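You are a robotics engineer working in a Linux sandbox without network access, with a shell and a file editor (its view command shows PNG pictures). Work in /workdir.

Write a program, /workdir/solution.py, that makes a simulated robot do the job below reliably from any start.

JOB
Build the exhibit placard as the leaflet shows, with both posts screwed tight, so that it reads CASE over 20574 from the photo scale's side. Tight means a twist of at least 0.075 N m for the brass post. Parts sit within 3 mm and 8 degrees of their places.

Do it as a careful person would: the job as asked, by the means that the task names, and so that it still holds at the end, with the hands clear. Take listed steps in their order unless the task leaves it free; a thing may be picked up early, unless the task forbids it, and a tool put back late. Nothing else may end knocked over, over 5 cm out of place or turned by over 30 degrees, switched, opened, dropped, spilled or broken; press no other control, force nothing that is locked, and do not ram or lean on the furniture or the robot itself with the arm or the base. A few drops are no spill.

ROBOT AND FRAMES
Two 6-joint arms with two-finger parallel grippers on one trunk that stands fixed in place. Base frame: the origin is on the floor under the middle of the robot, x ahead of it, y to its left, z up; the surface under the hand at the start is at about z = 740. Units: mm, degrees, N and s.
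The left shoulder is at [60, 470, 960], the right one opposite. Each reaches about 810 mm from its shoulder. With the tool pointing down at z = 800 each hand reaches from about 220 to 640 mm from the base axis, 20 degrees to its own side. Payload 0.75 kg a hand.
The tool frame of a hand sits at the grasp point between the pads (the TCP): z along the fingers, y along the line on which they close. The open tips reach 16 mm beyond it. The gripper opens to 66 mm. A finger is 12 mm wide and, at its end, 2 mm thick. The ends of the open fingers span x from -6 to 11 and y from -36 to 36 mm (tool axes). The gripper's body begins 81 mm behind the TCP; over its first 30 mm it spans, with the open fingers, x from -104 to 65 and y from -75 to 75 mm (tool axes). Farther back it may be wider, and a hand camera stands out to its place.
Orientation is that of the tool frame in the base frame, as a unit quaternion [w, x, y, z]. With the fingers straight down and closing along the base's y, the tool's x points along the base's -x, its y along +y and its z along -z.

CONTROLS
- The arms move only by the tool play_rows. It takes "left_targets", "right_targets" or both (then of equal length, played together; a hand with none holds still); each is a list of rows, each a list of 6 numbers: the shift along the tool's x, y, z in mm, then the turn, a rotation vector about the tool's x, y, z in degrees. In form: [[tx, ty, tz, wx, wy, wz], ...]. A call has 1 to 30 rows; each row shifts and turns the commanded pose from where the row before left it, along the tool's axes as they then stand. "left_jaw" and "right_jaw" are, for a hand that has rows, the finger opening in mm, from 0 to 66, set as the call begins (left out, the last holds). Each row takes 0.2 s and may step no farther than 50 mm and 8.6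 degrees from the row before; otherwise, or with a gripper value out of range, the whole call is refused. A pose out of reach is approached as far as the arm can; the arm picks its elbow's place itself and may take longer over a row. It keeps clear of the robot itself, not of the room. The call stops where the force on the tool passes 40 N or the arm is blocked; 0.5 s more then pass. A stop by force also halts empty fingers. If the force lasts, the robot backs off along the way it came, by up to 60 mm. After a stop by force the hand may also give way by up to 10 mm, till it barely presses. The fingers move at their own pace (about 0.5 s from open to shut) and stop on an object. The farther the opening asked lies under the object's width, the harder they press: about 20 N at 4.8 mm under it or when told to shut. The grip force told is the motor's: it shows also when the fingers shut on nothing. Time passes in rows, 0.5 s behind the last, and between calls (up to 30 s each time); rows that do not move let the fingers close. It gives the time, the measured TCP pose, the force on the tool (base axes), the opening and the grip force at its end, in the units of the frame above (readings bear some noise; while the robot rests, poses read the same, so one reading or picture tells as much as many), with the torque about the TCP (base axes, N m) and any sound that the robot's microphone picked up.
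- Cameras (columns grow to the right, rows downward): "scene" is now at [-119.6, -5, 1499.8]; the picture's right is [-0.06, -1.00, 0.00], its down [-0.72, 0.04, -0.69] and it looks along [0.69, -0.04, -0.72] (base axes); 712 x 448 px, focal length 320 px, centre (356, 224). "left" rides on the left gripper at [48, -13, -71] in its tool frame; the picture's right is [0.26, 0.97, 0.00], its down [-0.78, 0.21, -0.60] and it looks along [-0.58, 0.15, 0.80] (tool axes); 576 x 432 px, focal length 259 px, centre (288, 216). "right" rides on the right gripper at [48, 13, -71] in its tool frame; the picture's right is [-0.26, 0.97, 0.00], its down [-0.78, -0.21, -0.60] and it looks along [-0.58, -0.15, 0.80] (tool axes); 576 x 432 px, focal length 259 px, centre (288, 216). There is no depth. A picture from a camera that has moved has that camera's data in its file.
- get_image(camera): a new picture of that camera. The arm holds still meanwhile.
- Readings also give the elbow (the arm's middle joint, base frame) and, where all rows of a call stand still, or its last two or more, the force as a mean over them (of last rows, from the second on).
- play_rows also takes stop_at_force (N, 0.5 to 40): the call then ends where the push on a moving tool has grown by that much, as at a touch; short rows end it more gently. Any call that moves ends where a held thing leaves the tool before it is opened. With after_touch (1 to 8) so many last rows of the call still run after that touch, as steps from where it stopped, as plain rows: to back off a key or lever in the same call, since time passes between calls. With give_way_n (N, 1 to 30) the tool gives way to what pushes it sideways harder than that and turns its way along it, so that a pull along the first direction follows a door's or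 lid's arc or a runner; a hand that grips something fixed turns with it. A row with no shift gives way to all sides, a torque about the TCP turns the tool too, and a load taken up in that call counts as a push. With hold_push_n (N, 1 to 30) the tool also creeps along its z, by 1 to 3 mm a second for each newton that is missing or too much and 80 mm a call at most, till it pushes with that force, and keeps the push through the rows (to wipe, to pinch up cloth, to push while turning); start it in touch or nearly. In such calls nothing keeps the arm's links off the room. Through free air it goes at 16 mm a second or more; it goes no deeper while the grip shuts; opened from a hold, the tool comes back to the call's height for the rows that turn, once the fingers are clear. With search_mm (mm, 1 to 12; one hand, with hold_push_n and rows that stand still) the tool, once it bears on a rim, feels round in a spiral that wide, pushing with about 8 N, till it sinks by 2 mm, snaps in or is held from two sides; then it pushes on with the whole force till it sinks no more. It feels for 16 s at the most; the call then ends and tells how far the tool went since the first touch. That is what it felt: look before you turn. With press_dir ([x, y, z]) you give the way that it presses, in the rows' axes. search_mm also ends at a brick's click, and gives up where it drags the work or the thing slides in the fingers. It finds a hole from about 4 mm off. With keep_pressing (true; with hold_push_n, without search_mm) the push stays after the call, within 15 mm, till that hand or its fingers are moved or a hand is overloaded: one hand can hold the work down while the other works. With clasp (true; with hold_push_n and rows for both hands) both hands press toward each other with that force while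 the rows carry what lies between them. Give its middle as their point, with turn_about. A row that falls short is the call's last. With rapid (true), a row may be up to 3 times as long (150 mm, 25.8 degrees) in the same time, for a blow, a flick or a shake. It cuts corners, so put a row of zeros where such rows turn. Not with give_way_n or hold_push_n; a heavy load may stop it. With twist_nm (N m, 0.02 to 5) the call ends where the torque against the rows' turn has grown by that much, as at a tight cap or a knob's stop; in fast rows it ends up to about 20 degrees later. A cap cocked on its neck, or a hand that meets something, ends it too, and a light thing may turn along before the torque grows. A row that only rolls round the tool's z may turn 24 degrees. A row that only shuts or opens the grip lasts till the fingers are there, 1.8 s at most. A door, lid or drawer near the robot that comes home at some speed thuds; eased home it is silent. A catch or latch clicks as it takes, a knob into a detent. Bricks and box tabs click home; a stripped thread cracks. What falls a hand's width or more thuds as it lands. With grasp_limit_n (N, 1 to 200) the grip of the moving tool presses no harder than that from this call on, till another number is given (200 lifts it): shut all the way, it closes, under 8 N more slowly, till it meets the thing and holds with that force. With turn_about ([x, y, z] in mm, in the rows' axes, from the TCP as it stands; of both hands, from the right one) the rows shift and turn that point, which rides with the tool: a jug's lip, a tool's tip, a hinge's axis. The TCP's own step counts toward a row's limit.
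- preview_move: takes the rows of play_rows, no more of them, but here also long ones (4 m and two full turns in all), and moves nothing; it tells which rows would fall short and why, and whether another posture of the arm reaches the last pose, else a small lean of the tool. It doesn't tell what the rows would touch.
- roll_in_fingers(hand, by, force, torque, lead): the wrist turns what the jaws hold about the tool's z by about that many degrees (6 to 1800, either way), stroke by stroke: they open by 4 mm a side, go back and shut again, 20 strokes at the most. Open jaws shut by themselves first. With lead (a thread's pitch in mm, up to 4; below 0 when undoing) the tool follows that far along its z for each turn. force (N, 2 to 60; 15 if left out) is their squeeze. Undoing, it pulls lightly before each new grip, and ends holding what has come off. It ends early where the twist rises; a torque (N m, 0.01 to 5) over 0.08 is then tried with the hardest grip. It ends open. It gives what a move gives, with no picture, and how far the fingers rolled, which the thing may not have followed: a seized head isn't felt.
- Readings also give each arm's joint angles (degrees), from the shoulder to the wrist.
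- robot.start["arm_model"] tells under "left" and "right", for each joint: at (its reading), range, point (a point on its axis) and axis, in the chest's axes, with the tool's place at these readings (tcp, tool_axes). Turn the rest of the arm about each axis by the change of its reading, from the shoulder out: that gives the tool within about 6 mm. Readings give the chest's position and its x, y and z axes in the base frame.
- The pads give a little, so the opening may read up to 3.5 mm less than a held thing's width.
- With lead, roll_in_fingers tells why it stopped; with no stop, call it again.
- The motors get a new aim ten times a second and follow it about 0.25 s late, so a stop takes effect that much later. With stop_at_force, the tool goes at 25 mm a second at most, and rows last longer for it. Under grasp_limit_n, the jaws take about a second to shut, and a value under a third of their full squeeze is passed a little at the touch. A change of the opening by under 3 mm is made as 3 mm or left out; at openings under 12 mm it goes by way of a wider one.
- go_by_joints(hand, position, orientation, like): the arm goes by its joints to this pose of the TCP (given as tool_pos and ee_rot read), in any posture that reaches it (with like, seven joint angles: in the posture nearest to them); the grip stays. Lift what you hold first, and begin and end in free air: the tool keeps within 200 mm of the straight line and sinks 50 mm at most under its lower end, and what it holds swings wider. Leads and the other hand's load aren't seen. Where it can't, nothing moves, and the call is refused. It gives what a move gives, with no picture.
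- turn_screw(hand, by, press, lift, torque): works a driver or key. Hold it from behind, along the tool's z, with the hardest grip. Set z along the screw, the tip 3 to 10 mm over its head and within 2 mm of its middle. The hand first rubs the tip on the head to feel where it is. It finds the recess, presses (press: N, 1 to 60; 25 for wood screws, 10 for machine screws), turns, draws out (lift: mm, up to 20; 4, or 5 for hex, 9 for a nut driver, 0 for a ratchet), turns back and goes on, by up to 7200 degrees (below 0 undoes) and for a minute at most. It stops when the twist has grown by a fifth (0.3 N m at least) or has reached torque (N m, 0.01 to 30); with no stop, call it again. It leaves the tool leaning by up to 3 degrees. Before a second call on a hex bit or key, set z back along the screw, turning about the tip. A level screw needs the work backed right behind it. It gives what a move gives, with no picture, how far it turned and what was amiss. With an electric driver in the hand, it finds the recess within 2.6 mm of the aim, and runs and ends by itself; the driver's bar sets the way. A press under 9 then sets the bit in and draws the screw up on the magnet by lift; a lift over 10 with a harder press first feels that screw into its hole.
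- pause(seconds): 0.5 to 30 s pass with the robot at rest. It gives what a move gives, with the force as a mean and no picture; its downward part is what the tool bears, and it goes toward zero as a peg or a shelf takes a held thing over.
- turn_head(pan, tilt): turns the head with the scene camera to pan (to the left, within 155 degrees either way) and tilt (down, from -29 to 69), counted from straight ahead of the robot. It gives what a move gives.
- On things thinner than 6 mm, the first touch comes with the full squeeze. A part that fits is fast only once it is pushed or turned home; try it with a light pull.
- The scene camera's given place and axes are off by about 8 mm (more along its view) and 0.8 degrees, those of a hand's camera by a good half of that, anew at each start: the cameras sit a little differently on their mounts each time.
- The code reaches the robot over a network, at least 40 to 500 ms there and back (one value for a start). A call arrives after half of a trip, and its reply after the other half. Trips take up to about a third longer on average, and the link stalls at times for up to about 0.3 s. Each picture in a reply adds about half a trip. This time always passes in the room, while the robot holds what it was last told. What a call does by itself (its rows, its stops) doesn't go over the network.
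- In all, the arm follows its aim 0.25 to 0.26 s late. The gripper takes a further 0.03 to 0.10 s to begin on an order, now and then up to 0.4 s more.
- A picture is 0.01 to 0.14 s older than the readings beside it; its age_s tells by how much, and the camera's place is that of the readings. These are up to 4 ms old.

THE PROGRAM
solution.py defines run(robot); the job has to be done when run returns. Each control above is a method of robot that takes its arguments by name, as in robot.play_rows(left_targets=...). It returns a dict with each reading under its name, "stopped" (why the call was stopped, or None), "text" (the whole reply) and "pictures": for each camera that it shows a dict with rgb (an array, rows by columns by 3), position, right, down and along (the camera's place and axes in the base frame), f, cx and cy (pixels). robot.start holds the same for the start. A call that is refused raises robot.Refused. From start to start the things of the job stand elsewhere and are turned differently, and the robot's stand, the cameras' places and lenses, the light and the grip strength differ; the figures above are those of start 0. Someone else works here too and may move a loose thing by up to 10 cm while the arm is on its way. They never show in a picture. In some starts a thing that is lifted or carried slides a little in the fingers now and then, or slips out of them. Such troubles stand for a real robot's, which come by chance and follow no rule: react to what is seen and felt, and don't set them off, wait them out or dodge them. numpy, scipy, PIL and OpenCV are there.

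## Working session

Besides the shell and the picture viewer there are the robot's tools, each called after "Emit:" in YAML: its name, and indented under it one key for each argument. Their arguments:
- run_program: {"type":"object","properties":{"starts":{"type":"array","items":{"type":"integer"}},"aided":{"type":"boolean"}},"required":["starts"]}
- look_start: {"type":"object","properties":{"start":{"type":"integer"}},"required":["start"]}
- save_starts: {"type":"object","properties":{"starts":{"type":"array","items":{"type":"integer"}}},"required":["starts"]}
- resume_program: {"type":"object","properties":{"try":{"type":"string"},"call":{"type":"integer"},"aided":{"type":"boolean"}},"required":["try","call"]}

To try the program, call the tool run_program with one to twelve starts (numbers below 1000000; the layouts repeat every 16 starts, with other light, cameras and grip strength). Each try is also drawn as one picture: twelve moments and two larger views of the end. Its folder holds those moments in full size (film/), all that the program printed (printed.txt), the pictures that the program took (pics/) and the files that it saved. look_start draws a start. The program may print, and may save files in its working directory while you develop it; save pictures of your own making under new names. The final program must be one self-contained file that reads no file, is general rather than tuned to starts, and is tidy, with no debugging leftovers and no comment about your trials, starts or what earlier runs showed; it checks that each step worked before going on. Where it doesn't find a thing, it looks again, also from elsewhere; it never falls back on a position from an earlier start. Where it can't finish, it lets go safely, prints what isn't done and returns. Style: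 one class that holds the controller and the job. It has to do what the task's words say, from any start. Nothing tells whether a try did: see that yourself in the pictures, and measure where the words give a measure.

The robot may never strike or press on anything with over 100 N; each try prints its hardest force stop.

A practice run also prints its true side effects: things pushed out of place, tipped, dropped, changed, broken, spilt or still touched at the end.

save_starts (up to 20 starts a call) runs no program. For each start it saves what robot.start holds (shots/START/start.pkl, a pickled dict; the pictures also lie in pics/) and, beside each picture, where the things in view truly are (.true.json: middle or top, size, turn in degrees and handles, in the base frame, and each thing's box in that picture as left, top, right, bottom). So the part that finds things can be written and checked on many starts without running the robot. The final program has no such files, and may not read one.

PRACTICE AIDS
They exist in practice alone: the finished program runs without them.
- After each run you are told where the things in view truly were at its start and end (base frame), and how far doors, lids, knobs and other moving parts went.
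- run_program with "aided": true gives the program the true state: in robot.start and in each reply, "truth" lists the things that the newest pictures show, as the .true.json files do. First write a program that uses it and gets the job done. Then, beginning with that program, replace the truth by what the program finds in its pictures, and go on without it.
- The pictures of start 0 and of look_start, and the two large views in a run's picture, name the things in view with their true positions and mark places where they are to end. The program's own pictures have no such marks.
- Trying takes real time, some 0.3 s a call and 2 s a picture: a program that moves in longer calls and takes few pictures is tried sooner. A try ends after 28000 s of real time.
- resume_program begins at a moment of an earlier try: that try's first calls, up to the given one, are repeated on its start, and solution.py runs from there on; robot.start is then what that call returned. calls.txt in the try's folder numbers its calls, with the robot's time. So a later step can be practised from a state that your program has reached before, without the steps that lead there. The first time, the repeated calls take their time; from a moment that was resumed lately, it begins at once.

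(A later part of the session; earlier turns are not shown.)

```bash
cd /workdir && cat src/d_state.py
```

```text
# ---------------------------------------------------------------- the controller and the job

Setback = RuntimeError


class PlacardBuilder:
    """Keeps one joint estimate of the arms, cameras and parts, and builds the placard with it."""

    def __init__(self, robot):
        self.robot, self.reading = robot, robot.start
        self.rng = np.random.default_rng(0)
        self.cover = np.zeros((0, 0))
        self.links, self.arms = [], {}
        self.stand, self.unseen, self.upset = boxes(), boxes(), False
        self.scene = self.new_link(np.eye(4), [5, 5, 9, .6, .6, .6])
        for hand in HANDS:
            shoulder = shift(*np.round(self.reading["chest position"]) + [60, 470 * SIDE[hand], 0])
            tool = self.read_tool(hand)
            given = inv(tool) @ self.given_camera(self.reading["pictures"][hand])
            self.arms[hand] = Record(
                hand=hand, shoulder=shoulder, command=tool, synced=False, held=None,
                q=inverse(inv(shoulder) @ tool), trim=np.zeros(6), way=np.zeros(6), gap=OPEN, force=np.zeros(3),
                stand=self.new_link(shift(z=-4) @ shoulder, [4, 4, 4, .6, .6, .6]),
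                zero=self.new_link(np.zeros(6), [.8, .8, .8, 2.6, 2.2, 2.2]),
                play=self.new_link(np.eye(4), [.8, .8, .8, .25, .25, .25]),
                mount=self.new_link(given, [3.5, 3.5, 7, .45, .45, .45]))
        self.parts = [Record(kind=kind, shape=SHAPES[kind], parent=None, link=self.new_link(np.eye(4), np.zeros(6)),
                             found=False, measured=False, placed=False, strayed=False, marks=0, looks=0, failures=0,
                             turned=0, twist=0)
                      for kind in SHAPES for _ in range(COUNTS.get(kind, 1))]
        self.base = self.parts[0]

    # ------------------------------------------------------------ the estimate

    def new_link(self, value, sigmas):
        """Adds six unknowns to the estimate: a pose, or the zero errors of an arm's joints."""
        first = len(self.cover)
        link = Record(value=value, slot=slice(first, first + 6), sigmas=np.array(sigmas, float))
        self.cover = np.pad(self.cover, (0, 6))
        self.cover[link.slot, link.slot] = np.diag(link.sigmas ** 2)
        self.links.append(link)
        return link

    def loosen(self, link, sigmas, keep=1.):
        """Makes a link less certain; `keep` is the share of its old error that remains."""
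        self.cover[link.slot] *= keep
        self.cover[:, link.slot] *= keep
        self.cover[link.slot, link.slot] += np.diag(np.square(sigmas)) if np.ndim(sigmas) == 1 else sigmas

    def through(self, start, link):
        """Extends a pose, with its slopes in the unknowns, by one link."""
        T, slopes = start[0] @ link.value, start[1].copy()
        slopes[:, link.slot] += adjoint(T)
        return T, slopes

    def locate(self, thing):
        """The world pose of an arm's tool, a part or the world (None), with its slopes."""
        if thing is None:
            return np.eye(4), np.zeros((6, len(self.cover)))
        if not hasattr(thing, "hand"):
            return self.through(self.locate(thing.parent), thing.link)
        stand, slopes = self.through(self.locate(None), thing.stand)
        q = thing.q + thing.zero.value
        tool = stand @ forward(q)
        slopes[:, thing.zero.slot] = adjoint(tool) @ joint_slopes(q)
        return self.through((tool, slopes), thing.play)

    def where(self, thing):
        return self.locate(thing)[0]

    def camera(self, view):
        if view.arm:
            return self.through(self.locate(view.arm), view.arm.mount)
        return self.through((view.given, self.locate(None)[1]), self.scene)

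    @staticmethod
    def relative(frame, thing):
        """A located thing's pose from a located frame, with the slopes of a twist of the thing."""
        return inv(frame[0]) @ thing[0], adjoint(inv(thing[0])) @ (thing[1] - frame[1])

    def learn(self, slopes, weight, pull, floor):
        """Takes in a measured twist, given by its normal equations, with `floor` as its least covariance."""
        spread = self.cover @ slopes.T
        gain = spread @ np.linalg.inv(np.eye(6) + weight @ (slopes @ spread + floor))
        change = gain @ pull
        self.cover -= gain @ weight @ spread.T
        self.cover = (self.cover + self.cover.T) / 2
        for link in self.links:
            step = change[link.slot]
            link.value = link.value + step if link.value.ndim == 1 else link.value @ twist(step)

    def attach(self, part, parent, T, sigmas):
        """From now on the part rides with `parent`, at about T from it."""
        part.parent, part.link.value = parent, T
        self.loosen(part.link, sigmas, keep=0)

    def reframe(self, part, T):
        """Moves a part's frame by a turn that leaves its outline the same."""
        carry, slot = adjoint(inv(T)), part.link.slot
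        self.cover[slot] = carry @ self.cover[slot]
        self.cover[:, slot] = self.cover[:, slot] @ carry.T
        part.link.value = part.link.value @ T

    def every(self, kind):
        return [part for part in self.parts if part.kind == kind]

    # ------------------------------------------------------------ readings

    def read_tool(self, hand):
        w, x, y, z = self.reading[hand + "_ee_rot"]
        return pose(Rotation.from_quat([x, y, z, w]).as_matrix(), self.reading[hand + "_tool_pos"])

    @staticmethod
    def given_camera(picture):
        axes = np.array([picture["right"], picture["down"], picture["along"]]).T
        return pose(Rotation.from_matrix(axes).as_matrix(), picture["position"])

    def read_joints(self, arm):
        """The joint angles that fit both the rounded joint readings and the tool reading."""
        flip = -SIDE[arm.hand]
        q = np.delete(self.reading[arm.hand + "_joint angles"], 2) * [flip, 1, 1, flip, 1, flip]
        slopes, miss = joint_slopes(q), untwist(inv(arm.shoulder @ forward(q)) @ self.read_tool(arm.hand))
        return q + np.linalg.solve(slopes.T @ slopes + 2.5 * np.eye(6), slopes.T @ miss)

    def note_joints(self, arm):
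        """Takes in the readings. What was known of the joints' play fades as they move or take load."""
        q, force = self.read_joints(arm), np.array(self.reading[arm.hand + "_force"])
        keep = np.exp(-norm(q - arm.q) / 40 - max(norm(force - arm.force) - 3, 0) / 80)
        arm.play.value = twist(keep * untwist(arm.play.value))
        self.loosen(arm.play, arm.play.sigmas * np.sqrt(1 - keep ** 2), keep)
        for link in (arm.stand, arm.zero):
            self.loosen(link, link.sigmas * .02 * np.sqrt(1 - keep))
        arm.q, arm.force = q, force

    def call(self, control, **arguments):
        self.reading = getattr(self.robot, control)(**arguments)
        for hand, arm in self.arms.items():
            self.note_joints(arm)
            arm.gap = self.reading[hand + "_finger_gap"]
        return self.reading

    # ------------------------------------------------------------ seeing

    def picture(self, arm=None):
        """A new picture from that arm's camera, or from the scene camera."""
        name = arm.hand if arm else "scene"
        picture = self.robot.get_image(camera=name)["pictures"][name]
        view = Record(arm=arm, image=np.asarray(picture["rgb"], np.float32), f=picture["f"], maps={},
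                      centre=np.array([picture["cx"], picture["cy"]]) - .5, given=self.given_camera(picture),
                      blur=1.1 if arm else .7)
        view.free = np.pad(np.ones(np.array(view.image.shape[:2]) - 8, bool), 4)
        if arm:
            view.inside = view.free.copy()
            view.free &= finger_mask(view, arm.mount.value, arm.gap)
            arm.view = view
        return view

    def arm_solid(self, arm):
        """Boxes round an arm's gripper and forearm as it stands."""
        elbow = arm.stand.value @ link_frames(arm.q + arm.zero.value)[2]
        gripper = joined([finger_boxes(arm.gap), palm_boxes(arm.hand)])
        return joined([moved(self.where(arm), gripper), moved(elbow, FOREARM_BOX)])

    def part_solids(self, but=()):
        return joined(moved(self.where(part), part.shape.solid) for part in self.parts
                      if part.found and not any(part is other for other in but))

    def screened(self, view, part, eyes, points):
        """For each eye, which points of a part lie behind another part or the other arm."""
        holder = [other for other in self.parts if other.found and (other is part.parent or other.kind == "block")]
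        screens = joined([self.part_solids(but=[part] + holder)]
                         + [self.arm_solid(arm) for arm in self.arms.values() if arm is not view.arm])
        seat = joined([moved(self.where(other), other.shape.solid) for other in holder if other is not part]
                      + [self.stand])
        return [hidden(eye, points, screens, 1.5) | hidden(eye, points, seat, -.3) for eye in eyes]

    def match(self, view, T, edges, cover):
        """The best fit of edges that are expected at T from the camera, or None."""
        points, _, normals, shown = project(view, T, edges)
        if shown.sum() < 12:
            return None
        slopes = edge_slopes(view, T, points[shown], normals[shown])
        doubt = np.sqrt(np.percentile(np.einsum("ni,ij,nj->n", slopes, cover, slopes), 85))
        fits = [fit_edges(view, T, edges, cover, np.zeros(6), (6, 4, 3, 2))]
        if doubt > 2 or not fits[0] or fits[0].share < .7:
            starts = search(view, T, edges, cover, self.rng, 3000 if doubt > 8 else 800)
            fits += [fit_edges(view, T, edges, cover, start, (4, 3, 2, 2)) for start in starts[[0, 3, 9]]]
        fits = [fit for fit in fits if fit and fit.count >= 12]
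        most = max([fit.count for fit in fits], default=1)
        return max(fits, key=lambda fit: fit.share + .3 * fit.count / most - .004 * fit.surprise, default=None)

    def track(self, view, part, need=.55, stray=None, within=None):
        """Measures a part in a picture. True if it is there, False if not, None if out of sight.

        `stray` is the covariance of a sudden shift that the part may have had since it was last seen,
        and `within` that of where it lies in this picture, if that is known.
        """
        camera, located = self.camera(view), self.locate(part)
        T, slopes = self.relative(camera, located)
        edges = part.shape.edges
        edges = edges[~self.screened(view, part, [camera[0][:3, 3]], apply(located[0], edges[:, :3]))[0]]
        if project(view, T, edges)[3].sum() < 20:
            return None
        sight = np.r_[inv(T)[:3, 3], 0, 0, 0] * part.shape.depth_doubt
        floor = np.diag([.15, .15, .15, .1, .1, .1]) ** 2 * max(1, norm(T[:3, 3]) / 200) ** 2 + np.outer(sight, sight)
        cover = floor + (slopes @ self.cover @ slopes.T if within is None else within)
        fit = self.match(view, T, edges, cover)
        if fit and (fit.share < need or fit.surprise > 45):
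            fit = None
        if stray is not None and (not fit or fit.share < .93):
            wide = self.match(view, T, edges, cover + stray)
            if wide and wide.share >= need + .05 and (not fit or wide.share > fit.share + .07):
                self.loosen(part.link, stray)
                fit, part.strayed = wide, True
        if fit:
            self.learn(slopes, fit.weight, fit.pull, floor)
            if part.kind in TILES and view.arm:
                self.read_marks(view, part, T @ twist(fit.change))
            part.measured |= bool(view.arm and within is None and fit.share > .72 and fit.count > .3 * len(part.shape.edges))
        return bool(fit)

    def find_fingers(self, arm):
        """Finds the camera's true place on the gripper from the outline of the fingers."""
        view = self.picture(arm)
        view.free = view.inside
        T, slopes = self.relative(self.camera(view), self.locate(arm))
        fit = self.match(view, T, finger_edges(arm.gap), slopes @ self.cover @ slopes.T + .01 * np.eye(6))
        found = fit is not None and fit.share > .7
        if found:
            self.learn(slopes, fit.weight, fit.pull, .05 ** 2 * np.eye(6))
        return found


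    def discover(self, view, shape, open_pixels, count=16000):
        """The pose on the table at which a picture best bears out a shape, on pixels of its colour."""
        camera, draw = self.camera(view)[0], self.rng
        standing = joined(moved(self.where(part), part.shape.solid) for part in self.parts
                          if part.found and part.parent is None and part.kind != "block")
        frames, halves = shape.solid
        boxed = np.arange(40) % len(frames)
        inner = frames[boxed] @ shift(*(draw.permuted(np.linspace([-.85] * 3, .85, 40), axis=0) * halves[boxed]).T)
        inner, edges, length = inner[:, :3, 3], some_edges(shape.edges, draw), abs(inner[:, 0, 3]).max()

        def colour_merit(poses):
            filled = look_up(open_pixels, pixels(view, apply(inv(camera) @ poses, inner))).mean(1)
            filled *= workable(poses[:, :3, 3])
            k = filled > .2
            filled[k] *= ((clearance(poses[k, None] @ frames, halves, standing, 0.) > -6)
                          & ~hidden(camera[:3, 3], apply(poses[k], inner.mean(0)) + 12 * Z, joined([standing, KITS])))
            return np.minimum(filled / shape.fill, .8 + .2 * filled)

        rays = (np.argwhere(open_pixels)[:, ::-1] - view.centre) / view.f @ camera[:3, :2].T + camera[:3, 2]
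        rays /= np.minimum(rays[:, 2:], -.05)
        rays = rays[workable(camera[:3, 3] + rays * (TABLE + 30 - camera[2, 3]))]
        if len(rays) < 12:
            return None
        poses = turn(Z, draw.uniform(0, 360, count)) @ draw.choice(shape.rests[:1 + self.upset], count)
        shown = (poses @ shift(*draw.choice(inner, count).T))[:, :3, 3]
        spots = camera[:3, 3] + draw.choice(rays, count) * (TABLE + shown[:, 2:] - camera[2, 3])
        poses = shift(*(spots - shown).T[:2], TABLE) @ poses
        poses = poses[colour_merit(poses) > .45][:2500, None]
        if not len(poses):
            return None
        for spread, scatter, kept in ((9, 1, 100), (7, 1, 50), (7, .7, 30), (5, .5, 16), (5, .4, 8), (3, .25, 4), (3, 0, 1)):
            flat = poses.reshape(-1, 4, 4)
            merit = (edge_support(view, inv(camera) @ flat, edges, spread) * colour_merit(flat)).reshape(len(poses), -1)
            best = poses[np.arange(len(poses)), merit.argmax(1)][np.argsort(-merit.max(1))[:kept], None]
            size = (len(best), max(12, 400 // kept))
            x, y, spin, slide = draw.normal(size=(4, *size)) * draw.uniform(.1, 1, size) * scatter
            spin = spin * 600 / (length + 10) + 180 * (draw.random(size) < .15)
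            jolted = pose(place=best[..., :3, 3]) @ shift(7 * x, 7 * y) @ turn(Z, spin) @ pose(best[..., :3, :3])
            poses = np.concatenate([best, jolted @ shift(slide * length * .7)], 1)
        self.merit = merit.max(), 0
        return best[0, 0] if merit.max() > .45 else None

    def find_missing(self, view):
        """Looks in a picture for the parts whose places aren't known."""
        back = inv(self.camera(view)[0])
        spots = pixels(view, apply(back, np.stack(grid(*np.linspace(*WORK_AREA, 40).T, [TABLE]), -1)))
        spots = spots[look_up(view.free, spots)]
        for kind in SHAPES if len(spots) > 20 else ():
            table, shape = np.median(look_up(view.image, spots), 0), SHAPES[kind]
            alike = [moved(self.where(other), other.shape.solid) for other in self.parts
                     if other.found and other.shape.edges[0, 12] == shape.edges[0, 12]]
            taken = joined(alike + [self.arm_solid(arm) for arm in self.arms.values() if arm is not view.arm])
            missing, open_pixels = [part for part in self.every(kind) if not part.found], None
            for _ in range(len(missing) + 2):
                if not missing or view.arm and kind in SCENERY:
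                    break
                if open_pixels is None:
                    open_pixels = coloured(view, shape.colour, table) & view.free & ~shadow(view, moved(back, taken))
                shape, sides = (POST_PAIR, (-PAIR, PAIR)) if kind == "post" and missing[1:] else (SHAPES[kind], [0])
                T = self.discover(view, shape, open_pixels)
                if T is None:
                    break
                for part, x in zip(missing, sides):
                    self.adopt(view, part, T @ shift(x))
                missing = [part for part in missing if not part.found]
                open_pixels &= ~shadow(view, moved(back @ T, shape.solid))

    def adopt(self, view, part, T):
        """Takes a discovered pose as a part's, if the part's edges fit there."""
        block = self.every("block")[0]
        if part.kind in TILES and block.found and (abs(apply(inv(self.where(block)), T[:3, 3])[:2]) < (85, 75)).all():
            ray = self.camera(view)[0][:3, 3] - T[:3, 3]
            T = shift(*ray * (7 if tilt(T) < 30 else 16) / ray[2]) @ T
        up, lean = T[2, :3] ** 2, 2 if part.kind == "post" else .1
        height = .2 if T[2, 3] < TABLE + 6.5 else 1.5
        part.shape, part.measured, part.marks, part.looks = SHAPES[part.kind], False, 0, 0
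        self.attach(part, None, T, np.r_[30 + (height - 30) * up, lean + (15 - lean) * up])
        part.found = bool(self.track(view, part, .7 if view.arm else .5,
                                     within=np.diag(np.r_[4 - 2 * up, 1 + 3 * up] ** 2)))

    def read_marks(self, view, tile, T):
        """Adds what a picture tells of a tile's glyph, for each way round that the tile may be."""
        glyphs, eye = TEXT[tile.kind], self.camera(view)[0][:3, 3]
        tile.marks = tile.marks + np.zeros((len(glyphs), len(FLIPS)))
        across, down = np.meshgrid(np.arange(-15.5, 16) / 24, np.arange(-15.5, 16) / 24)
        for (k, flip), (middle, right, up, size) in itertools.product(enumerate(FLIPS), MARKS):
            points = apply(T @ flip, middle + size * (across[..., None] * right - down[..., None] * up))
            core = points[4:-4:3, 4:-4:3].reshape(-1, 3)
            facing = -unit(points[16, 16]) @ (T @ flip)[:3, :3] @ np.cross(right, up)
            weight = min((facing * size * view.f / norm(points[16, 16]) - 7) / 10, 1)
            if weight <= 0 or facing < .2 or not look_up(view.free, pixels(view, core)).all():
                continue
            if self.screened(view, tile, [eye], apply(self.camera(view)[0], core))[0].any():
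                continue
            grey = np.log(sample(view.image, pixels(view, points))[..., :2].mean(-1) + 10)
            likeness = np.array([cv2.matchTemplate(grey, glyph_image(glyph), cv2.TM_CCOEFF_NORMED).max()
                                 for glyph in glyphs])
            contrast = np.ptp(np.percentile(grey[5:-5, 7:-7], (8, 92)))
            self.dbg(view, tile, k, size, grey, likeness, contrast, weight)
            if contrast < .22:
                tile.marks[:, k] -= .4 * weight
            elif likeness.max() > .55:
                tile.marks[:, k] += weight * (likeness - .45)

    def read_row(self, kind):
        """Gives each tile of a kind its place in the text, the flip that rights it, and how sure those are."""
        tiles = self.every(kind)
        marks = np.array([tile.marks + np.zeros((len(tiles), len(FLIPS))) for tile in tiles])
        marks[[tilt(self.where(tile)) < 30 for tile in tiles], :, 2:] = -9
        orders = np.array(list(itertools.permutations(range(len(tiles)))))
        totals = marks.max(2)[np.arange(len(tiles)), orders].sum(1)
        for i, (tile, place) in enumerate(zip(tiles, orders[totals.argmax()])):
            second, first = np.sort(marks[i, place])[-2:]
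            tile.place, tile.flip = place, marks[i, place].argmax()
            tile.sureness = min(first - second, totals.max() - totals[orders[:, i] != place].max(), first + .1)
        return sorted(tiles, key=lambda tile: tile.place)
```

```bash
cd /workdir && cat src/e_motion.py src/f_travel.py src/f_u_survey.py
```

```text
    # ------------------------------------------------------------ moving

    def joints_for(self, arm, T):
        """The joint readings at which the tool truly stands at T."""
        return inverse(inv(arm.stand.value) @ T @ inv(arm.play.value)) - arm.zero.value

    def tool_at(self, arm, q):
        return arm.stand.value @ forward(q + arm.zero.value) @ arm.play.value

    def command(self, arm, targets, jaw=None, **options):
        """Plays commanded poses as rows. True if the arm went through with them."""
        rows, last = [], arm.command
        for target in targets:
            step = untwist(inv(last) @ target)
            count = int(max(norm(step[:3]) / 48, norm(step[3:]) / 8.3)) + 1
            for following in between(last, target, np.arange(1, count + 1) / count):
                rows.append(untwist(inv(last) @ following).tolist())
                last = following
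        if jaw is not None:
            options[arm.hand + "_jaw"] = float(jaw)
        for chunk in np.array_split(rows, (len(rows) + 29) // 30):
            reply = self.call("play_rows", **{arm.hand + "_targets": chunk.tolist()}, **options)
            if reply["stopped"] or "out of reach" in reply["text"]:
                arm.command, arm.way, arm.synced = self.read_tool(arm.hand), np.zeros(6), False
                return False
        arm.command = last
        return True

    def sync(self, arm):
        """Makes the robot's command known, by a short move up. The tool must be in free air."""
        if arm.synced:
            return
        T = self.within_reach(arm, shift(z=10) @ self.read_tool(arm.hand))
        x, y, z, w = Rotation.from_matrix(T[:3, :3]).as_quat()
        try:
            self.call("go_by_joints", hand=arm.hand, position=T[:3, 3].tolist(), orientation=[w, x, y, z],
                      like=self.reading[arm.hand + "_joint angles"])
        except self.robot.Refused:
            return
        arm.synced, arm.trim = not self.reading["stopped"], arm.trim * arm.synced
        arm.command = T if arm.synced else self.read_tool(arm.hand)

    def follow(self, arm, path, jaw=None, rest=1, free=True, **options):
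        """Leads the joints through the readings in `path`, making up for their sag and friction."""
        targets, last = [], arm.q
        for q in path:
            moves = abs(q - last) > [.03, .08, .1, .15, .15, .15]
            arm.way, last = np.where(moves, np.sign(q - last), arm.way), np.where(moves, q, last)
            sag, friction = joint_give(q)
            targets.append(arm.shoulder @ forward(last + arm.way * friction - sag - arm.trim))
        done = self.command(arm, targets + targets[-1:] * rest, jaw, **options)
        if done and free:
            arm.trim = np.clip(arm.trim + (arm.q - last) * [.9, .9, .9, .6, .6, .8], -TRIM_LIMIT, TRIM_LIMIT)
        return done

    def line(self, arm, T, step=12., **options):
        """Moves the tool straight to T."""
        now = self.where(arm)
        change = untwist(inv(now) @ T)
        count = int(max(norm(change[:3]) / step, norm(change[3:]) * 4 / step)) + 1
        return self.follow(arm, self.joints_for(arm, between(now, T, np.arange(1, count + 1) / count)), **options)

    def settle(self, arm, T, point=PAD, within=.5, tries=4):
        """Corrects the tool till a point of it lies where T would have it. Gives what is left."""
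        for remaining in range(tries, -1, -1):
            error = inv(T) @ self.where(arm)
            miss = T[:3, :3] @ (apply(error, point) - point)
            left = max(norm(miss * [1, 1, .4]), norm(untwist(error)[3:]) * 1.2)
            if left < within or not remaining:
                return left
            self.line(arm, T)

    def set_jaw(self, arm, gap, rows=3, **options):
        self.command(arm, [arm.command] * rows, gap, **options)

    # ------------------------------------------------------------ free ways

    def obstacles(self, arms, but=()):
        """The room, the given arms and all parts but some, as boxes."""
        return joined([ROOM, self.stand, self.unseen, self.part_solids(but)] + [self.arm_solid(arm) for arm in arms])

    def room(self, arm, q, gap, solid=None, enough=40.):
        """The arm's clearance for each of the joint readings q: from the solid, or loaded from all."""
        own = [finger_boxes(gap), palm_boxes(arm.hand)]
        if solid is None:
            solid = self.obstacles([self.other(arm)], [arm.held])
            own += [moved(arm.held.link.value, arm.held.shape.solid)] if arm.held else []
        frames, halves = joined(own)
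        links = link_frames(q + arm.zero.value)
        frames = np.concatenate([(links[-1] @ arm.play.value)[:, None] @ frames, links[2][:, None] @ FOREARM_BOX[0]], 1)
        return clearance(arm.stand.value @ frames, np.vstack([halves, FOREARM_BOX[1]]), solid, enough)

    def other(self, arm):
        return self.arms[OTHER[arm.hand]]

    def within_reach(self, arm, T, limit=594.):
        """The pose T, drawn toward the shoulder if the arm would be stretched there."""
        wrist = T[:3, 3] - WRIST * T[:3, 2] - arm.stand.value[:3, 3]
        excess = norm(wrist[:2]) - np.sqrt(max(limit ** 2 - wrist[2] ** 2, 0))
        return shift(*-unit(wrist[:2]) * max(excess, 0)) @ T

    @staticmethod
    def eased(corners, pace=1.):
        """Joint readings, one for each row, that start and stop gently at each corner."""
        path = []
        for a, b in zip(corners, corners[1:]):
            step = untwist(inv(forward(a)) @ forward(b))
            size = max(norm(step[:3]) / 26, norm(step[3:]) / 5, abs(b - a).max() / 5.5) / pace
            if size > .02:
                count = int(size) + 2
                path.append(a + np.outer(1 - np.cos(np.arange(1, count + 1) * np.pi / count), b - a) / 2)
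        return np.vstack(path) if path else corners[-1][None]

    def travel(self, arm, T, jaw=None, pace=1.):
        """Takes the tool to T on a way that keeps clear of everything known."""
        self.sync(arm)
        gap = max(arm.gap, jaw or 0)
        ends = arm.q, self.joints_for(arm, T)
        near = self.room(arm, np.array(ends), gap)

        def raised(q, height, back=0.):
            tool = shift(z=height) @ self.tool_at(arm, q)
            inward = unit(arm.stand.value[:2, 3] - tool[:2, 3])
            q = self.joints_for(arm, self.within_reach(arm, shift(*inward * back) @ tool))
            return np.clip(q, *JOINT_RANGE)

        lifts = ((0, 0), (45, 0), (90, 0), (150, 0), (210, 0), (90, 90), (180, 120), (270, 120))
        options = sorted(itertools.product(lifts, repeat=2), key=lambda pair: np.sum(pair))
        best = None
        for first, last in options:
            corners = [ends[0], raised(ends[0], *first) if first[0] else ends[0],
                       raised(ends[1], *last) if last[0] else ends[1], ends[1]]
            path = self.eased(corners, .8)
            places = self.tool_at(arm, np.vstack([ends[0], path]))[:, :3, 3]
            gone = np.cumsum(norm(np.diff(places, axis=0)))
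            wanted = np.minimum(np.minimum(near[0] + .15 * gone, near[1] + .15 * (gone[-1] - gone)) - 2, 26)
            spare = (self.room(arm, path, gap, enough=28.) - wanted).min()
            if best is None or spare > best[0]:
                best = spare, corners
            if spare >= 0:
                break
        if best[0] < -18:
            raise Setback("no free way for the %s arm" % arm.hand)
        if not self.follow(arm, self.eased(best[1], pace), jaw, rest=2):
            raise Setback("the %s arm was stopped on its way" % arm.hand)

    def park(self, arm):
        """Draws an arm back to its own side, out of the other's way and the scene camera's view."""
        rest = shift(300, 520 * SIDE[arm.hand], 1030) @ DOWN
        if norm(self.where(arm)[:3, 3] - rest[:3, 3]) > 60:
            self.travel(arm, rest, None if arm.held else OPEN)

    # ------------------------------------------------------------ looking

    def viewpoint(self, arm, point, parts, distance, elevation, sides, width, count=900):
        """A tool pose from which that arm's camera sees most of the parts round a point, and its merit."""
        draw = self.rng.uniform
        aim = turn(X, -draw(8, 24, count)) @ turn(Y, draw(-12, 12, count))
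        cameras = (shift(*point) @ turn(Z, self.rng.choice(sides, count) + draw(-width, width, count))
                   @ turn(Y, 90 - draw(*elevation, count)) @ shift(z=draw(*distance, count)) @ DOWN
                   @ turn(Z, draw(-180, 180, count)) @ aim)
        tools = cameras @ inv(arm.mount.value)
        q = self.joints_for(arm, tools)
        effort = abs(q - arm.q) @ [.012, .012, .012, .006, .008, .005] + np.maximum(tilt(tools @ DOWN) - 45, 0) / 30
        fit = np.flatnonzero(joint_room(q) > 4)
        fit = fit[np.argsort(effort[fit])[:120]]
        fit = fit[self.room(arm, q[fit], OPEN, enough=26.) > 24][:36]
        lens = Record(f=arm.view.f, centre=arm.view.centre, free=arm.view.inside, arm=arm)
        lens.free = cv2.erode((finger_mask(lens, arm.mount.value, OPEN) & lens.free).astype(np.uint8),
                              np.ones((21, 21), np.uint8)) > 0
        merit = -effort[fit]
        for part in parts:
            T = self.where(part)
            few = part.shape.edges[self.rng.permutation(len(part.shape.edges))[:160]]
            covered = self.screened(lens, part, cameras[fit, :3, 3], apply(T, few[:, :3]))
            for i, camera in enumerate(cameras[fit]):
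                points, _, normals, shown = project(lens, inv(camera) @ T, few)
                shown &= ~covered[i]
                slopes = edge_slopes(lens, inv(camera) @ T, points[shown], normals[shown]) * [1, 1, 1, .7, .7, .7]
                merit[i] += np.linalg.slogdet(np.eye(6) + slopes.T @ slopes / 8)[1] / 2 + 2 * shown.mean()
        return (tools[fit[merit.argmax()]], merit.max()) if len(fit) else (None, -np.inf)

    def look(self, point, parts, distance, elevation=(35, 85), sides=(0,), width=180, arms=None):
        """Takes a picture of the parts with the best placed empty hand, from near the given sides if it can."""
        arms = arms or [arm for arm in self.arms.values() if not arm.held]
        for more in range(4):
            ranges = np.multiply(distance, (1, 1 + .4 * more)), np.add(elevation, (-4 * more, 8 * more)).clip(15, 88)
            choices = [(*self.viewpoint(arm, point, parts, *ranges, sides, width + 35 * more), arm) for arm in arms]
            T, _, arm = max(choices, key=lambda choice: choice[1], default=[None] * 3)
            if T is not None:
                self.park(self.other(arm))
                self.travel(arm, T, OPEN)
                return self.picture(arm)
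        return None

    # ------------------------------------------------------------ finding the parts

    def calibrate(self):
        """Shows each hand camera its own fingers against the wall."""
        for arm in self.arms.values():
            self.park(arm)
        for arm in self.arms.values():
            self.travel(arm, shift(480, 430 * SIDE[arm.hand], 1130) @ turn(Y, -75) @ DOWN)
            for gap in (66, 46, 26):
                self.set_jaw(arm, gap)
                self.find_fingers(arm)
        self.call("turn_head", pan=0, tilt=50)

    def middle(self, part):
        return (self.where(part) @ part.shape.solid[0][0])[:3, 3]

    def measure_base(self):
        """Looks at the base with each empty hand, which also shows how that arm's readings err."""
        seen = False
        for arm in self.arms.values():
            for distance, x in () if arm.held else (((280, 340), 0), ((240, 280), -90 * SIDE[arm.hand])):
                view = self.look(apply(self.where(self.base), [x, 0, 20]), [self.base], distance, (50, 85), arms=[arm])
                seen |= bool(view and self.track(view, self.base))
        self.base.found = self.base.measured = seen

    def inspect(self, part):
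        """Looks at a part from nearby. One that isn't there is missing again."""
        part.looks += 1
        angles = {"elevation": (35, 60)} if part.kind == "post" else {}
        if part.kind in TILES and tilt(self.where(part)) < 30:
            angles = {"elevation": (40, 65), "sides": heading(self.where(part)) + np.array([-90, 90]), "width": 50}
        view = self.look(self.middle(part), [part], part.shape.nearness, **angles)
        if view is None:
            return
        if not part.measured:
            self.loosen(part.link, NUDGED * (.05 if part.kind == "post" else 1))
        part.found = self.track(view, part, .6, NUDGED if part.measured else None) is not False
        self.take_in(view, but=part)

    def take_in(self, view, but=None):
        """Measures what else lies near a hand camera, and looks there for what is missing."""
        eye = self.camera(view)[0][:3, 3]
        for part in self.parts:
            wanted = part.found and part is not but and part.parent is None and part.kind not in SCENERY
            if wanted and norm(self.middle(part) - eye) < 300 and (part.measured or part.kind != "scale"):
                self.track(view, part, .75)
        self.find_missing(view)

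    def note_parts(self):
        """Rights the tiles' frames by their glyphs, and puts the stand under the two stored posts."""
        for tile in self.read_row("number") + self.read_row("letter"):
            if tile.flip and not tile.placed:
                self.reframe(tile, FLIPS[tile.flip])
                tile.marks, tile.flip = tile.marks[:, np.arange(len(FLIPS)) ^ tile.flip], 0
        feet = [self.where(post)[:2, 3] for post in self.every("post") if post.found and post.parent is None]
        if len(feet) == 2 and norm(feet[0] - feet[1]) < 80:
            angle = np.arctan2(*(feet[0] - feet[1])[::-1]) / RAD
            self.stand = moved(shift(*np.mean(feet, 0), TABLE) @ turn(Z, angle), boxes((-53, 53, -23, 23, 0, 36)))

    def survey(self):
        """Finds every part, measures it from nearby and reads the tiles. What has gone is looked for afresh."""
        for arm in self.arms.values():
            self.park(arm)
        view = self.picture()
        for part in self.parts:
            part.looks = 0
            if part.found and part.parent is None and self.track(view, part, .5) is False:
                part.found = False
        self.find_missing(view)
        spots = list(np.stack(grid((320, 480, 640), np.linspace(-420, 420, 5), [TABLE]), -1))
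        for _ in range(80):
            self.note_parts()
            parts = [part for part in self.parts if part.kind not in SCENERY and not hasattr(part.parent, "hand")]
            missing = [part for part in parts if not part.found]
            unsure = [part for part in parts if part.found and not part.measured and part.looks < 3]
            # The hands stay above whatever may stand where it isn't yet known to.
            height = max([POST + 6 if part.kind == "post" else 52 for part in missing + unsure], default=0)
            self.unseen = boxes((*WORK_AREA.T.ravel(), TABLE - 1, TABLE + height))
            if not unsure and not missing:
                unsure = [part for part in parts if part.kind in TILES and part.sureness < .2 and part.looks < 5]
            if self.base.found and not self.base.measured:
                self.measure_base()
            elif unsure:
                hand = min([self.where(arm)[:3, 3] for arm in self.arms.values()], key=lambda place: place[2])
                self.inspect(min(unsure, key=lambda part: (part.kind != "post", norm(self.middle(part) - hand))))
            elif missing and spots:
                spot = spots.pop(norm(np.array(spots) - self.middle(missing[0])).argmin())
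                view = self.look(spot, [], (230, 290), (55, 85))
                if view:
                    self.take_in(view)
            else:
                break
        self.unseen = boxes()
        if missing:
            raise Setback("the %s can't be found" % missing[0].kind)
```

```bash
cd /workdir && cat src/g_plan.py src/h_handle.py
```

```text
    # ------------------------------------------------------------ choosing grips

    def pose_costs(self, arm, tools, gap, solid):
        """How awkward each tool pose is; infinite where it is out of reach or has no room."""
        q = self.joints_for(arm, tools)
        stretch = np.maximum(JOINT_RANGE[0, 2] + 24 - q[..., 2], 0) / 24
        costs = 2 * np.maximum(1 - joint_room(q) / 12, 0) ** 2 + stretch ** 2 + (tilt(tools @ DOWN) / 45) ** 2
        fit = (joint_room(q) > 0) & (tilt(tools @ DOWN) < 66)
        free = self.room(arm, q[fit], gap, solid, enough=10.)
        costs[fit] += np.where(free > 1, 2 * (1 - free / 10) ** 2, np.inf)
        return np.where(fit, costs, np.inf)

    def slack(self, part):
        """Poses at which a part may be gripped, as the jaws will square it up, with costs and extra openings."""
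        T = self.where(part)
        if part.kind == "post":
            spins = np.arange(0, 360, 15)
            return T @ turn(Z, spins), 0 * spins, 0 * spins
        if part.kind in TILES:
            angles = np.array([0, -13, 13, -26, 26])
            turned = shift(*T[:3, 3]) @ turn(Z, angles) @ pose(T[:3, :3])
            return turned, (angles / 16) ** 2, abs(angles) * .6
        angles, pad = np.array([0, -6, 6, -12, 12]), apply(part.shape.grips[0].poses[0], PAD)[2]
        return T @ shift(z=pad) @ turn(X, angles) @ shift(z=-pad), (angles / 7) ** 2, abs(angles) * .3

    def holds(self, part, arms, families, seat, at_start, at_seat):
        """The arms' every grip on a part, with the best way to take it and the best turn of it in its seat."""
        starts, start_costs, extra = self.slack(part)
        goals = self.where(seat.parent) @ seat.T @ part.shape.spins
        found = []
        for arm, family in itertools.product(arms, families):
            openings = np.minimum(family.width + SPREAD + extra, OPEN)
            take = np.array([self.pose_costs(arm, start @ family.poses, opening, at_start)
                             for start, opening in zip(starts, openings)]) + start_costs[:, None] + family.costs
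            give = np.maximum(*[self.pose_costs(arm, shift(z=up) @ goals[:, None] @ family.poses,
                                                family.width + RELEASE, at_seat) for up in (0, seat.depth + HOVER)])
            give += family.costs + (1 - goals[:, None, :3, 0] @ self.where(part)[:3, 0]) / 20
            for i, grip in enumerate(family.poses):
                first = take[:, i].argmin()
                found.append(Record(arm=arm, grip=grip, width=family.width, opening=openings[first], station=None,
                                    take=0 if arm is part.parent else take[first, i], give=give[:, i].min(),
                                    approach=inv(self.where(part)) @ starts[first] @ grip,
                                    spin=part.shape.spins[give[:, i].argmin()]))
        return found

    def stations(self, part):
        """Poses in which a part could stand on a free piece of the table for a moment."""
        draw, count = self.rng.uniform, 3000
        poses = shift(draw(235, 600, count), draw(-420, 520, count), TABLE) @ turn(Z, draw(-180, 180, count))
        frames, halves = part.shape.solid
        around = joined([KITS, self.stand, self.part_solids(but=[part])])
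        ends = apply(poses, np.outer((-1, 1), halves[0, 0] * X))
        return poses[(clearance(poses[:, None] @ frames, halves, around) > 22) & (ends[..., 0] > 245).all(1)][:400]

    def plan(self, part, seat, relay=RELAY, later=None):
        """The hold for a part's next move: to its seat, or else to a station on the way there.

        `relay` is the cost of a station. With `later`, the obstacles as they will be at the part's turn,
        the move is always to a station.
        """
        holders = [arm for arm in self.arms.values() if arm is part.parent]
        others = [arm for arm in self.arms.values() if arm is not part.parent]
        now = self.obstacles([], [part])
        holds = firsts = self.holds(part, others, part.shape.grips, seat, self.obstacles(holders, [part]), later or now)
        if holders and holders[0].width != PASSING_GRIPS.width:
            present = Record(width=holders[0].width, poses=inv(part.link.value)[None], costs=0)
            firsts = self.holds(part, holders, [present], seat, now, now)
            holds += self.holds(part, holders, part.shape.grips, seat, now, now)
        best = min(firsts, key=lambda hold: hold.take + hold.give)
        least = np.inf if later else best.take + best.give
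        if part.kind == "post" and not holders and not np.isfinite(least):
            best = min(self.holds(part, others, [PASSING_GRIPS], seat, now, now), key=lambda hold: hold.take)
            best.station, least = shift(330, 0, TABLE + 130) @ turn(Z, -70 * SIDE[best.arm.hand]), best.take
        elif part.kind != "post" and least > relay + min(hold.give for hold in holds):
            stations = self.stations(part)
            onward = np.min([hold.give + self.pose_costs(hold.arm, stations @ hold.grip, hold.width + SPREAD, later or now)
                             for hold in sorted(holds, key=lambda hold: hold.give)[:12]], 0)
            for hold in sorted(firsts, key=lambda hold: hold.take)[:12]:
                costs = onward + self.pose_costs(hold.arm, stations @ hold.grip, hold.width + RELEASE, now)
                if relay + hold.take + costs.min(initial=np.inf) < least:
                    best = Record(**{**vars(hold), "station": stations[costs.argmin()]})
                    least = relay + hold.take + costs.min()
        if not np.isfinite(least):
            raise Setback("no grip on the %s can be reached" % part.kind)
        return best

    # ------------------------------------------------------------ handling

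    def sight(self, arm, part):
        """Measures a part that the hand is about to take."""
        if self.track(self.picture(arm), part, .5, NUDGED) is False:
            raise Setback("the %s is not where it was" % part.kind)

    def in_hand(self, arm, sigmas):
        """The covariance of a held part for errors given in the tool's axes, about the pads."""
        carry = adjoint(inv(arm.held.link.value) @ shift(*PAD))
        return carry @ np.diag(np.square(sigmas)) @ carry.T

    def check_hold(self, arm, *others):
        """Measures how a part sits in the fingers, and with the same picture the other parts."""
        part = arm.held
        if arm.gap < 6:
            raise Setback("the %s has slipped out" % part.kind)
        view = self.picture(arm)
        for other in others:
            if self.track(view, other, stray=NUDGED) is False:
                raise Setback("the %s is not where it was" % other.kind)
        self.loosen(part.link, self.in_hand(arm, [.25, .05, .25, .05, .3, .05]))
        self.track(view, part, .5, self.in_hand(arm, [6, .3, 7, .4, 8, .4]))

    def pick(self, part, hold):
        arm, giver = hold.arm, part.parent if hasattr(part.parent, "hand") else None
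        if not giver:
            self.park(self.other(arm))
        self.travel(arm, self.where(part) @ hold.approach @ shift(z=-65), hold.opening)
        self.sight(arm, part)
        self.line(arm, self.where(part) @ hold.approach @ shift(z=-24))
        self.sight(arm, part)
        self.line(arm, self.where(part) @ hold.approach, step=8)
        self.settle(arm, self.where(part) @ hold.approach, within=1.2, tries=2)
        error = untwist(shift(*-PAD) @ inv(self.where(arm)) @ self.where(part) @ hold.approach @ shift(*PAD))
        squared = norm(untwist(inv(hold.grip) @ hold.approach)[3:]) * (part.kind != "post")
        self.set_jaw(arm, 0, 5)
        if abs(arm.gap - hold.width + 1) > 4:
            raise Setback("the grip on the %s failed" % part.kind)
        arm.held, arm.width, part.shape = part, hold.width, BARE_POST if part.kind == "post" else part.shape
        self.attach(part, arm, shift(*PAD) @ twist(error * [1, 0, 1, 0, 1, 0]) @ shift(*-PAD) @ inv(hold.grip), [0] * 6)
        self.loosen(part.link, self.in_hand(arm, np.array([1, .4, .8, .6, 1, .4]) + squared * np.array([.1, 0, .05, .3, .1, .05])))
        if giver:
            self.let_go(giver)
        else:
            lift = shift(z=45 if part.kind == "post" else 28) @ self.where(arm)
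            self.line(arm, self.within_reach(arm, lift, 600), step=6)
        self.check_hold(arm)

    def let_go(self, arm, parent=None):
        """Opens the jaws a little and draws them back. What they held is left with `parent`."""
        part, arm.held = arm.held, None
        if part.parent is arm:
            self.attach(part, parent, inv(self.where(parent)) @ self.where(part), [1, 1, 1, 1.5, 1.5, 1.5])
        arm.way = np.zeros(6)
        self.follow(arm, [arm.q], free=False)
        self.set_jaw(arm, arm.width + RELEASE, 4)
        self.line(arm, self.within_reach(arm, self.where(arm) @ shift(z=-50), 600), step=8)

    def over(self, arm, seat, height, aim=(0, 0)):
        """The tool pose that has the held part at a height over its seat."""
        return self.where(seat.parent) @ shift(*aim, height) @ seat.T @ inv(arm.held.link.value)

    def offset(self, part, seat):
        """How far a part is from its seat, in the axes of what carries that."""
        error = inv(self.where(seat.parent)) @ self.where(part)
        return untwist(pose(error[:3, :3] @ seat.T[:3, :3].T, error[:3, 3] - seat.T[:3, 3]))

    def height(self, part, seat):
        """How far the higher end of a part is above its seat."""
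        offset = self.offset(part, seat)
        return offset[2] + abs(offset[4]) * RAD * part.shape.solid[1][0, 0] * .9

    def lower(self, arm, seat, aim, level, step=4.):
        """Lowers the held part step by step till it is borne, or down to a height over its seat."""
        wanted = height = self.offset(arm.held, seat)[2]
        while height - wanted < (4 if arm.force[2] > 5 else 8) and wanted > level:
            wanted -= step
            if not self.line(arm, self.over(arm, seat, wanted, aim), step=3, free=False):
                break
            height = self.offset(arm.held, seat)[2]

    def rests_at(self, part, seat, height):
        """Takes in that a part rests at that height over its seat."""
        _, slopes = self.relative(self.locate(seat.parent), self.locate(part))
        weight = np.diag([0, 0, 1 / .2 ** 2, 0, 0, 0])
        self.learn(slopes, weight, weight[2] * (height - self.offset(part, seat)[2]), np.zeros((6, 6)))

    def peck(self, arm, seat, aim):
        """Brings the held part down on its seat from just above. Gives the height at which it is borne."""
        self.line(arm, self.over(arm, seat, seat.depth + 10, aim))
        self.check_hold(arm, seat.parent)
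        self.settle(arm, self.over(arm, seat, seat.depth + 3.5, aim), arm.held.link.value[:3, 3], within=.6)
        for level in [*np.arange(seat.depth - 10, 8, -24), -12]:
            self.lower(arm, seat, aim, level)
            self.check_hold(arm, seat.parent)
            if self.height(arm.held, seat) > level + 5:
                break
        return self.height(arm.held, seat)

    def set_down(self, arm, T):
        """Stands the held part on the table."""
        seat = Record(parent=None, T=T)
        self.travel(arm, self.over(arm, seat, 20))
        self.check_hold(arm)
        self.line(arm, self.over(arm, seat, 6))
        self.line(arm, self.over(arm, seat, -3), step=3, free=False)
        part = arm.held
        self.let_go(arm)
        now = self.where(part)
        self.attach(part, None, shift(*now[:2, 3], TABLE) @ turn(Z, heading(now)), [2, 2, .2, .1, .1, 3])

    def fetch(self, part, seat):
        """Gets a part into a hand that can bring it to its seat, and turns the seat to suit."""
        for moves in range(5):
            hold = self.plan(part, seat, RELAY * (1 + 2 * moves))
            if hold.arm is not part.parent:
                self.pick(part, hold)
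            if hold.station is None:
                seat.T = seat.T @ hold.spin
                return hold.arm
            if part.kind == "post":
                self.travel(hold.arm, hold.station @ inv(part.link.value))
                self.check_hold(hold.arm)
            else:
                self.set_down(hold.arm, hold.station)
        raise Setback("the %s can't be brought within reach" % part.kind)
```

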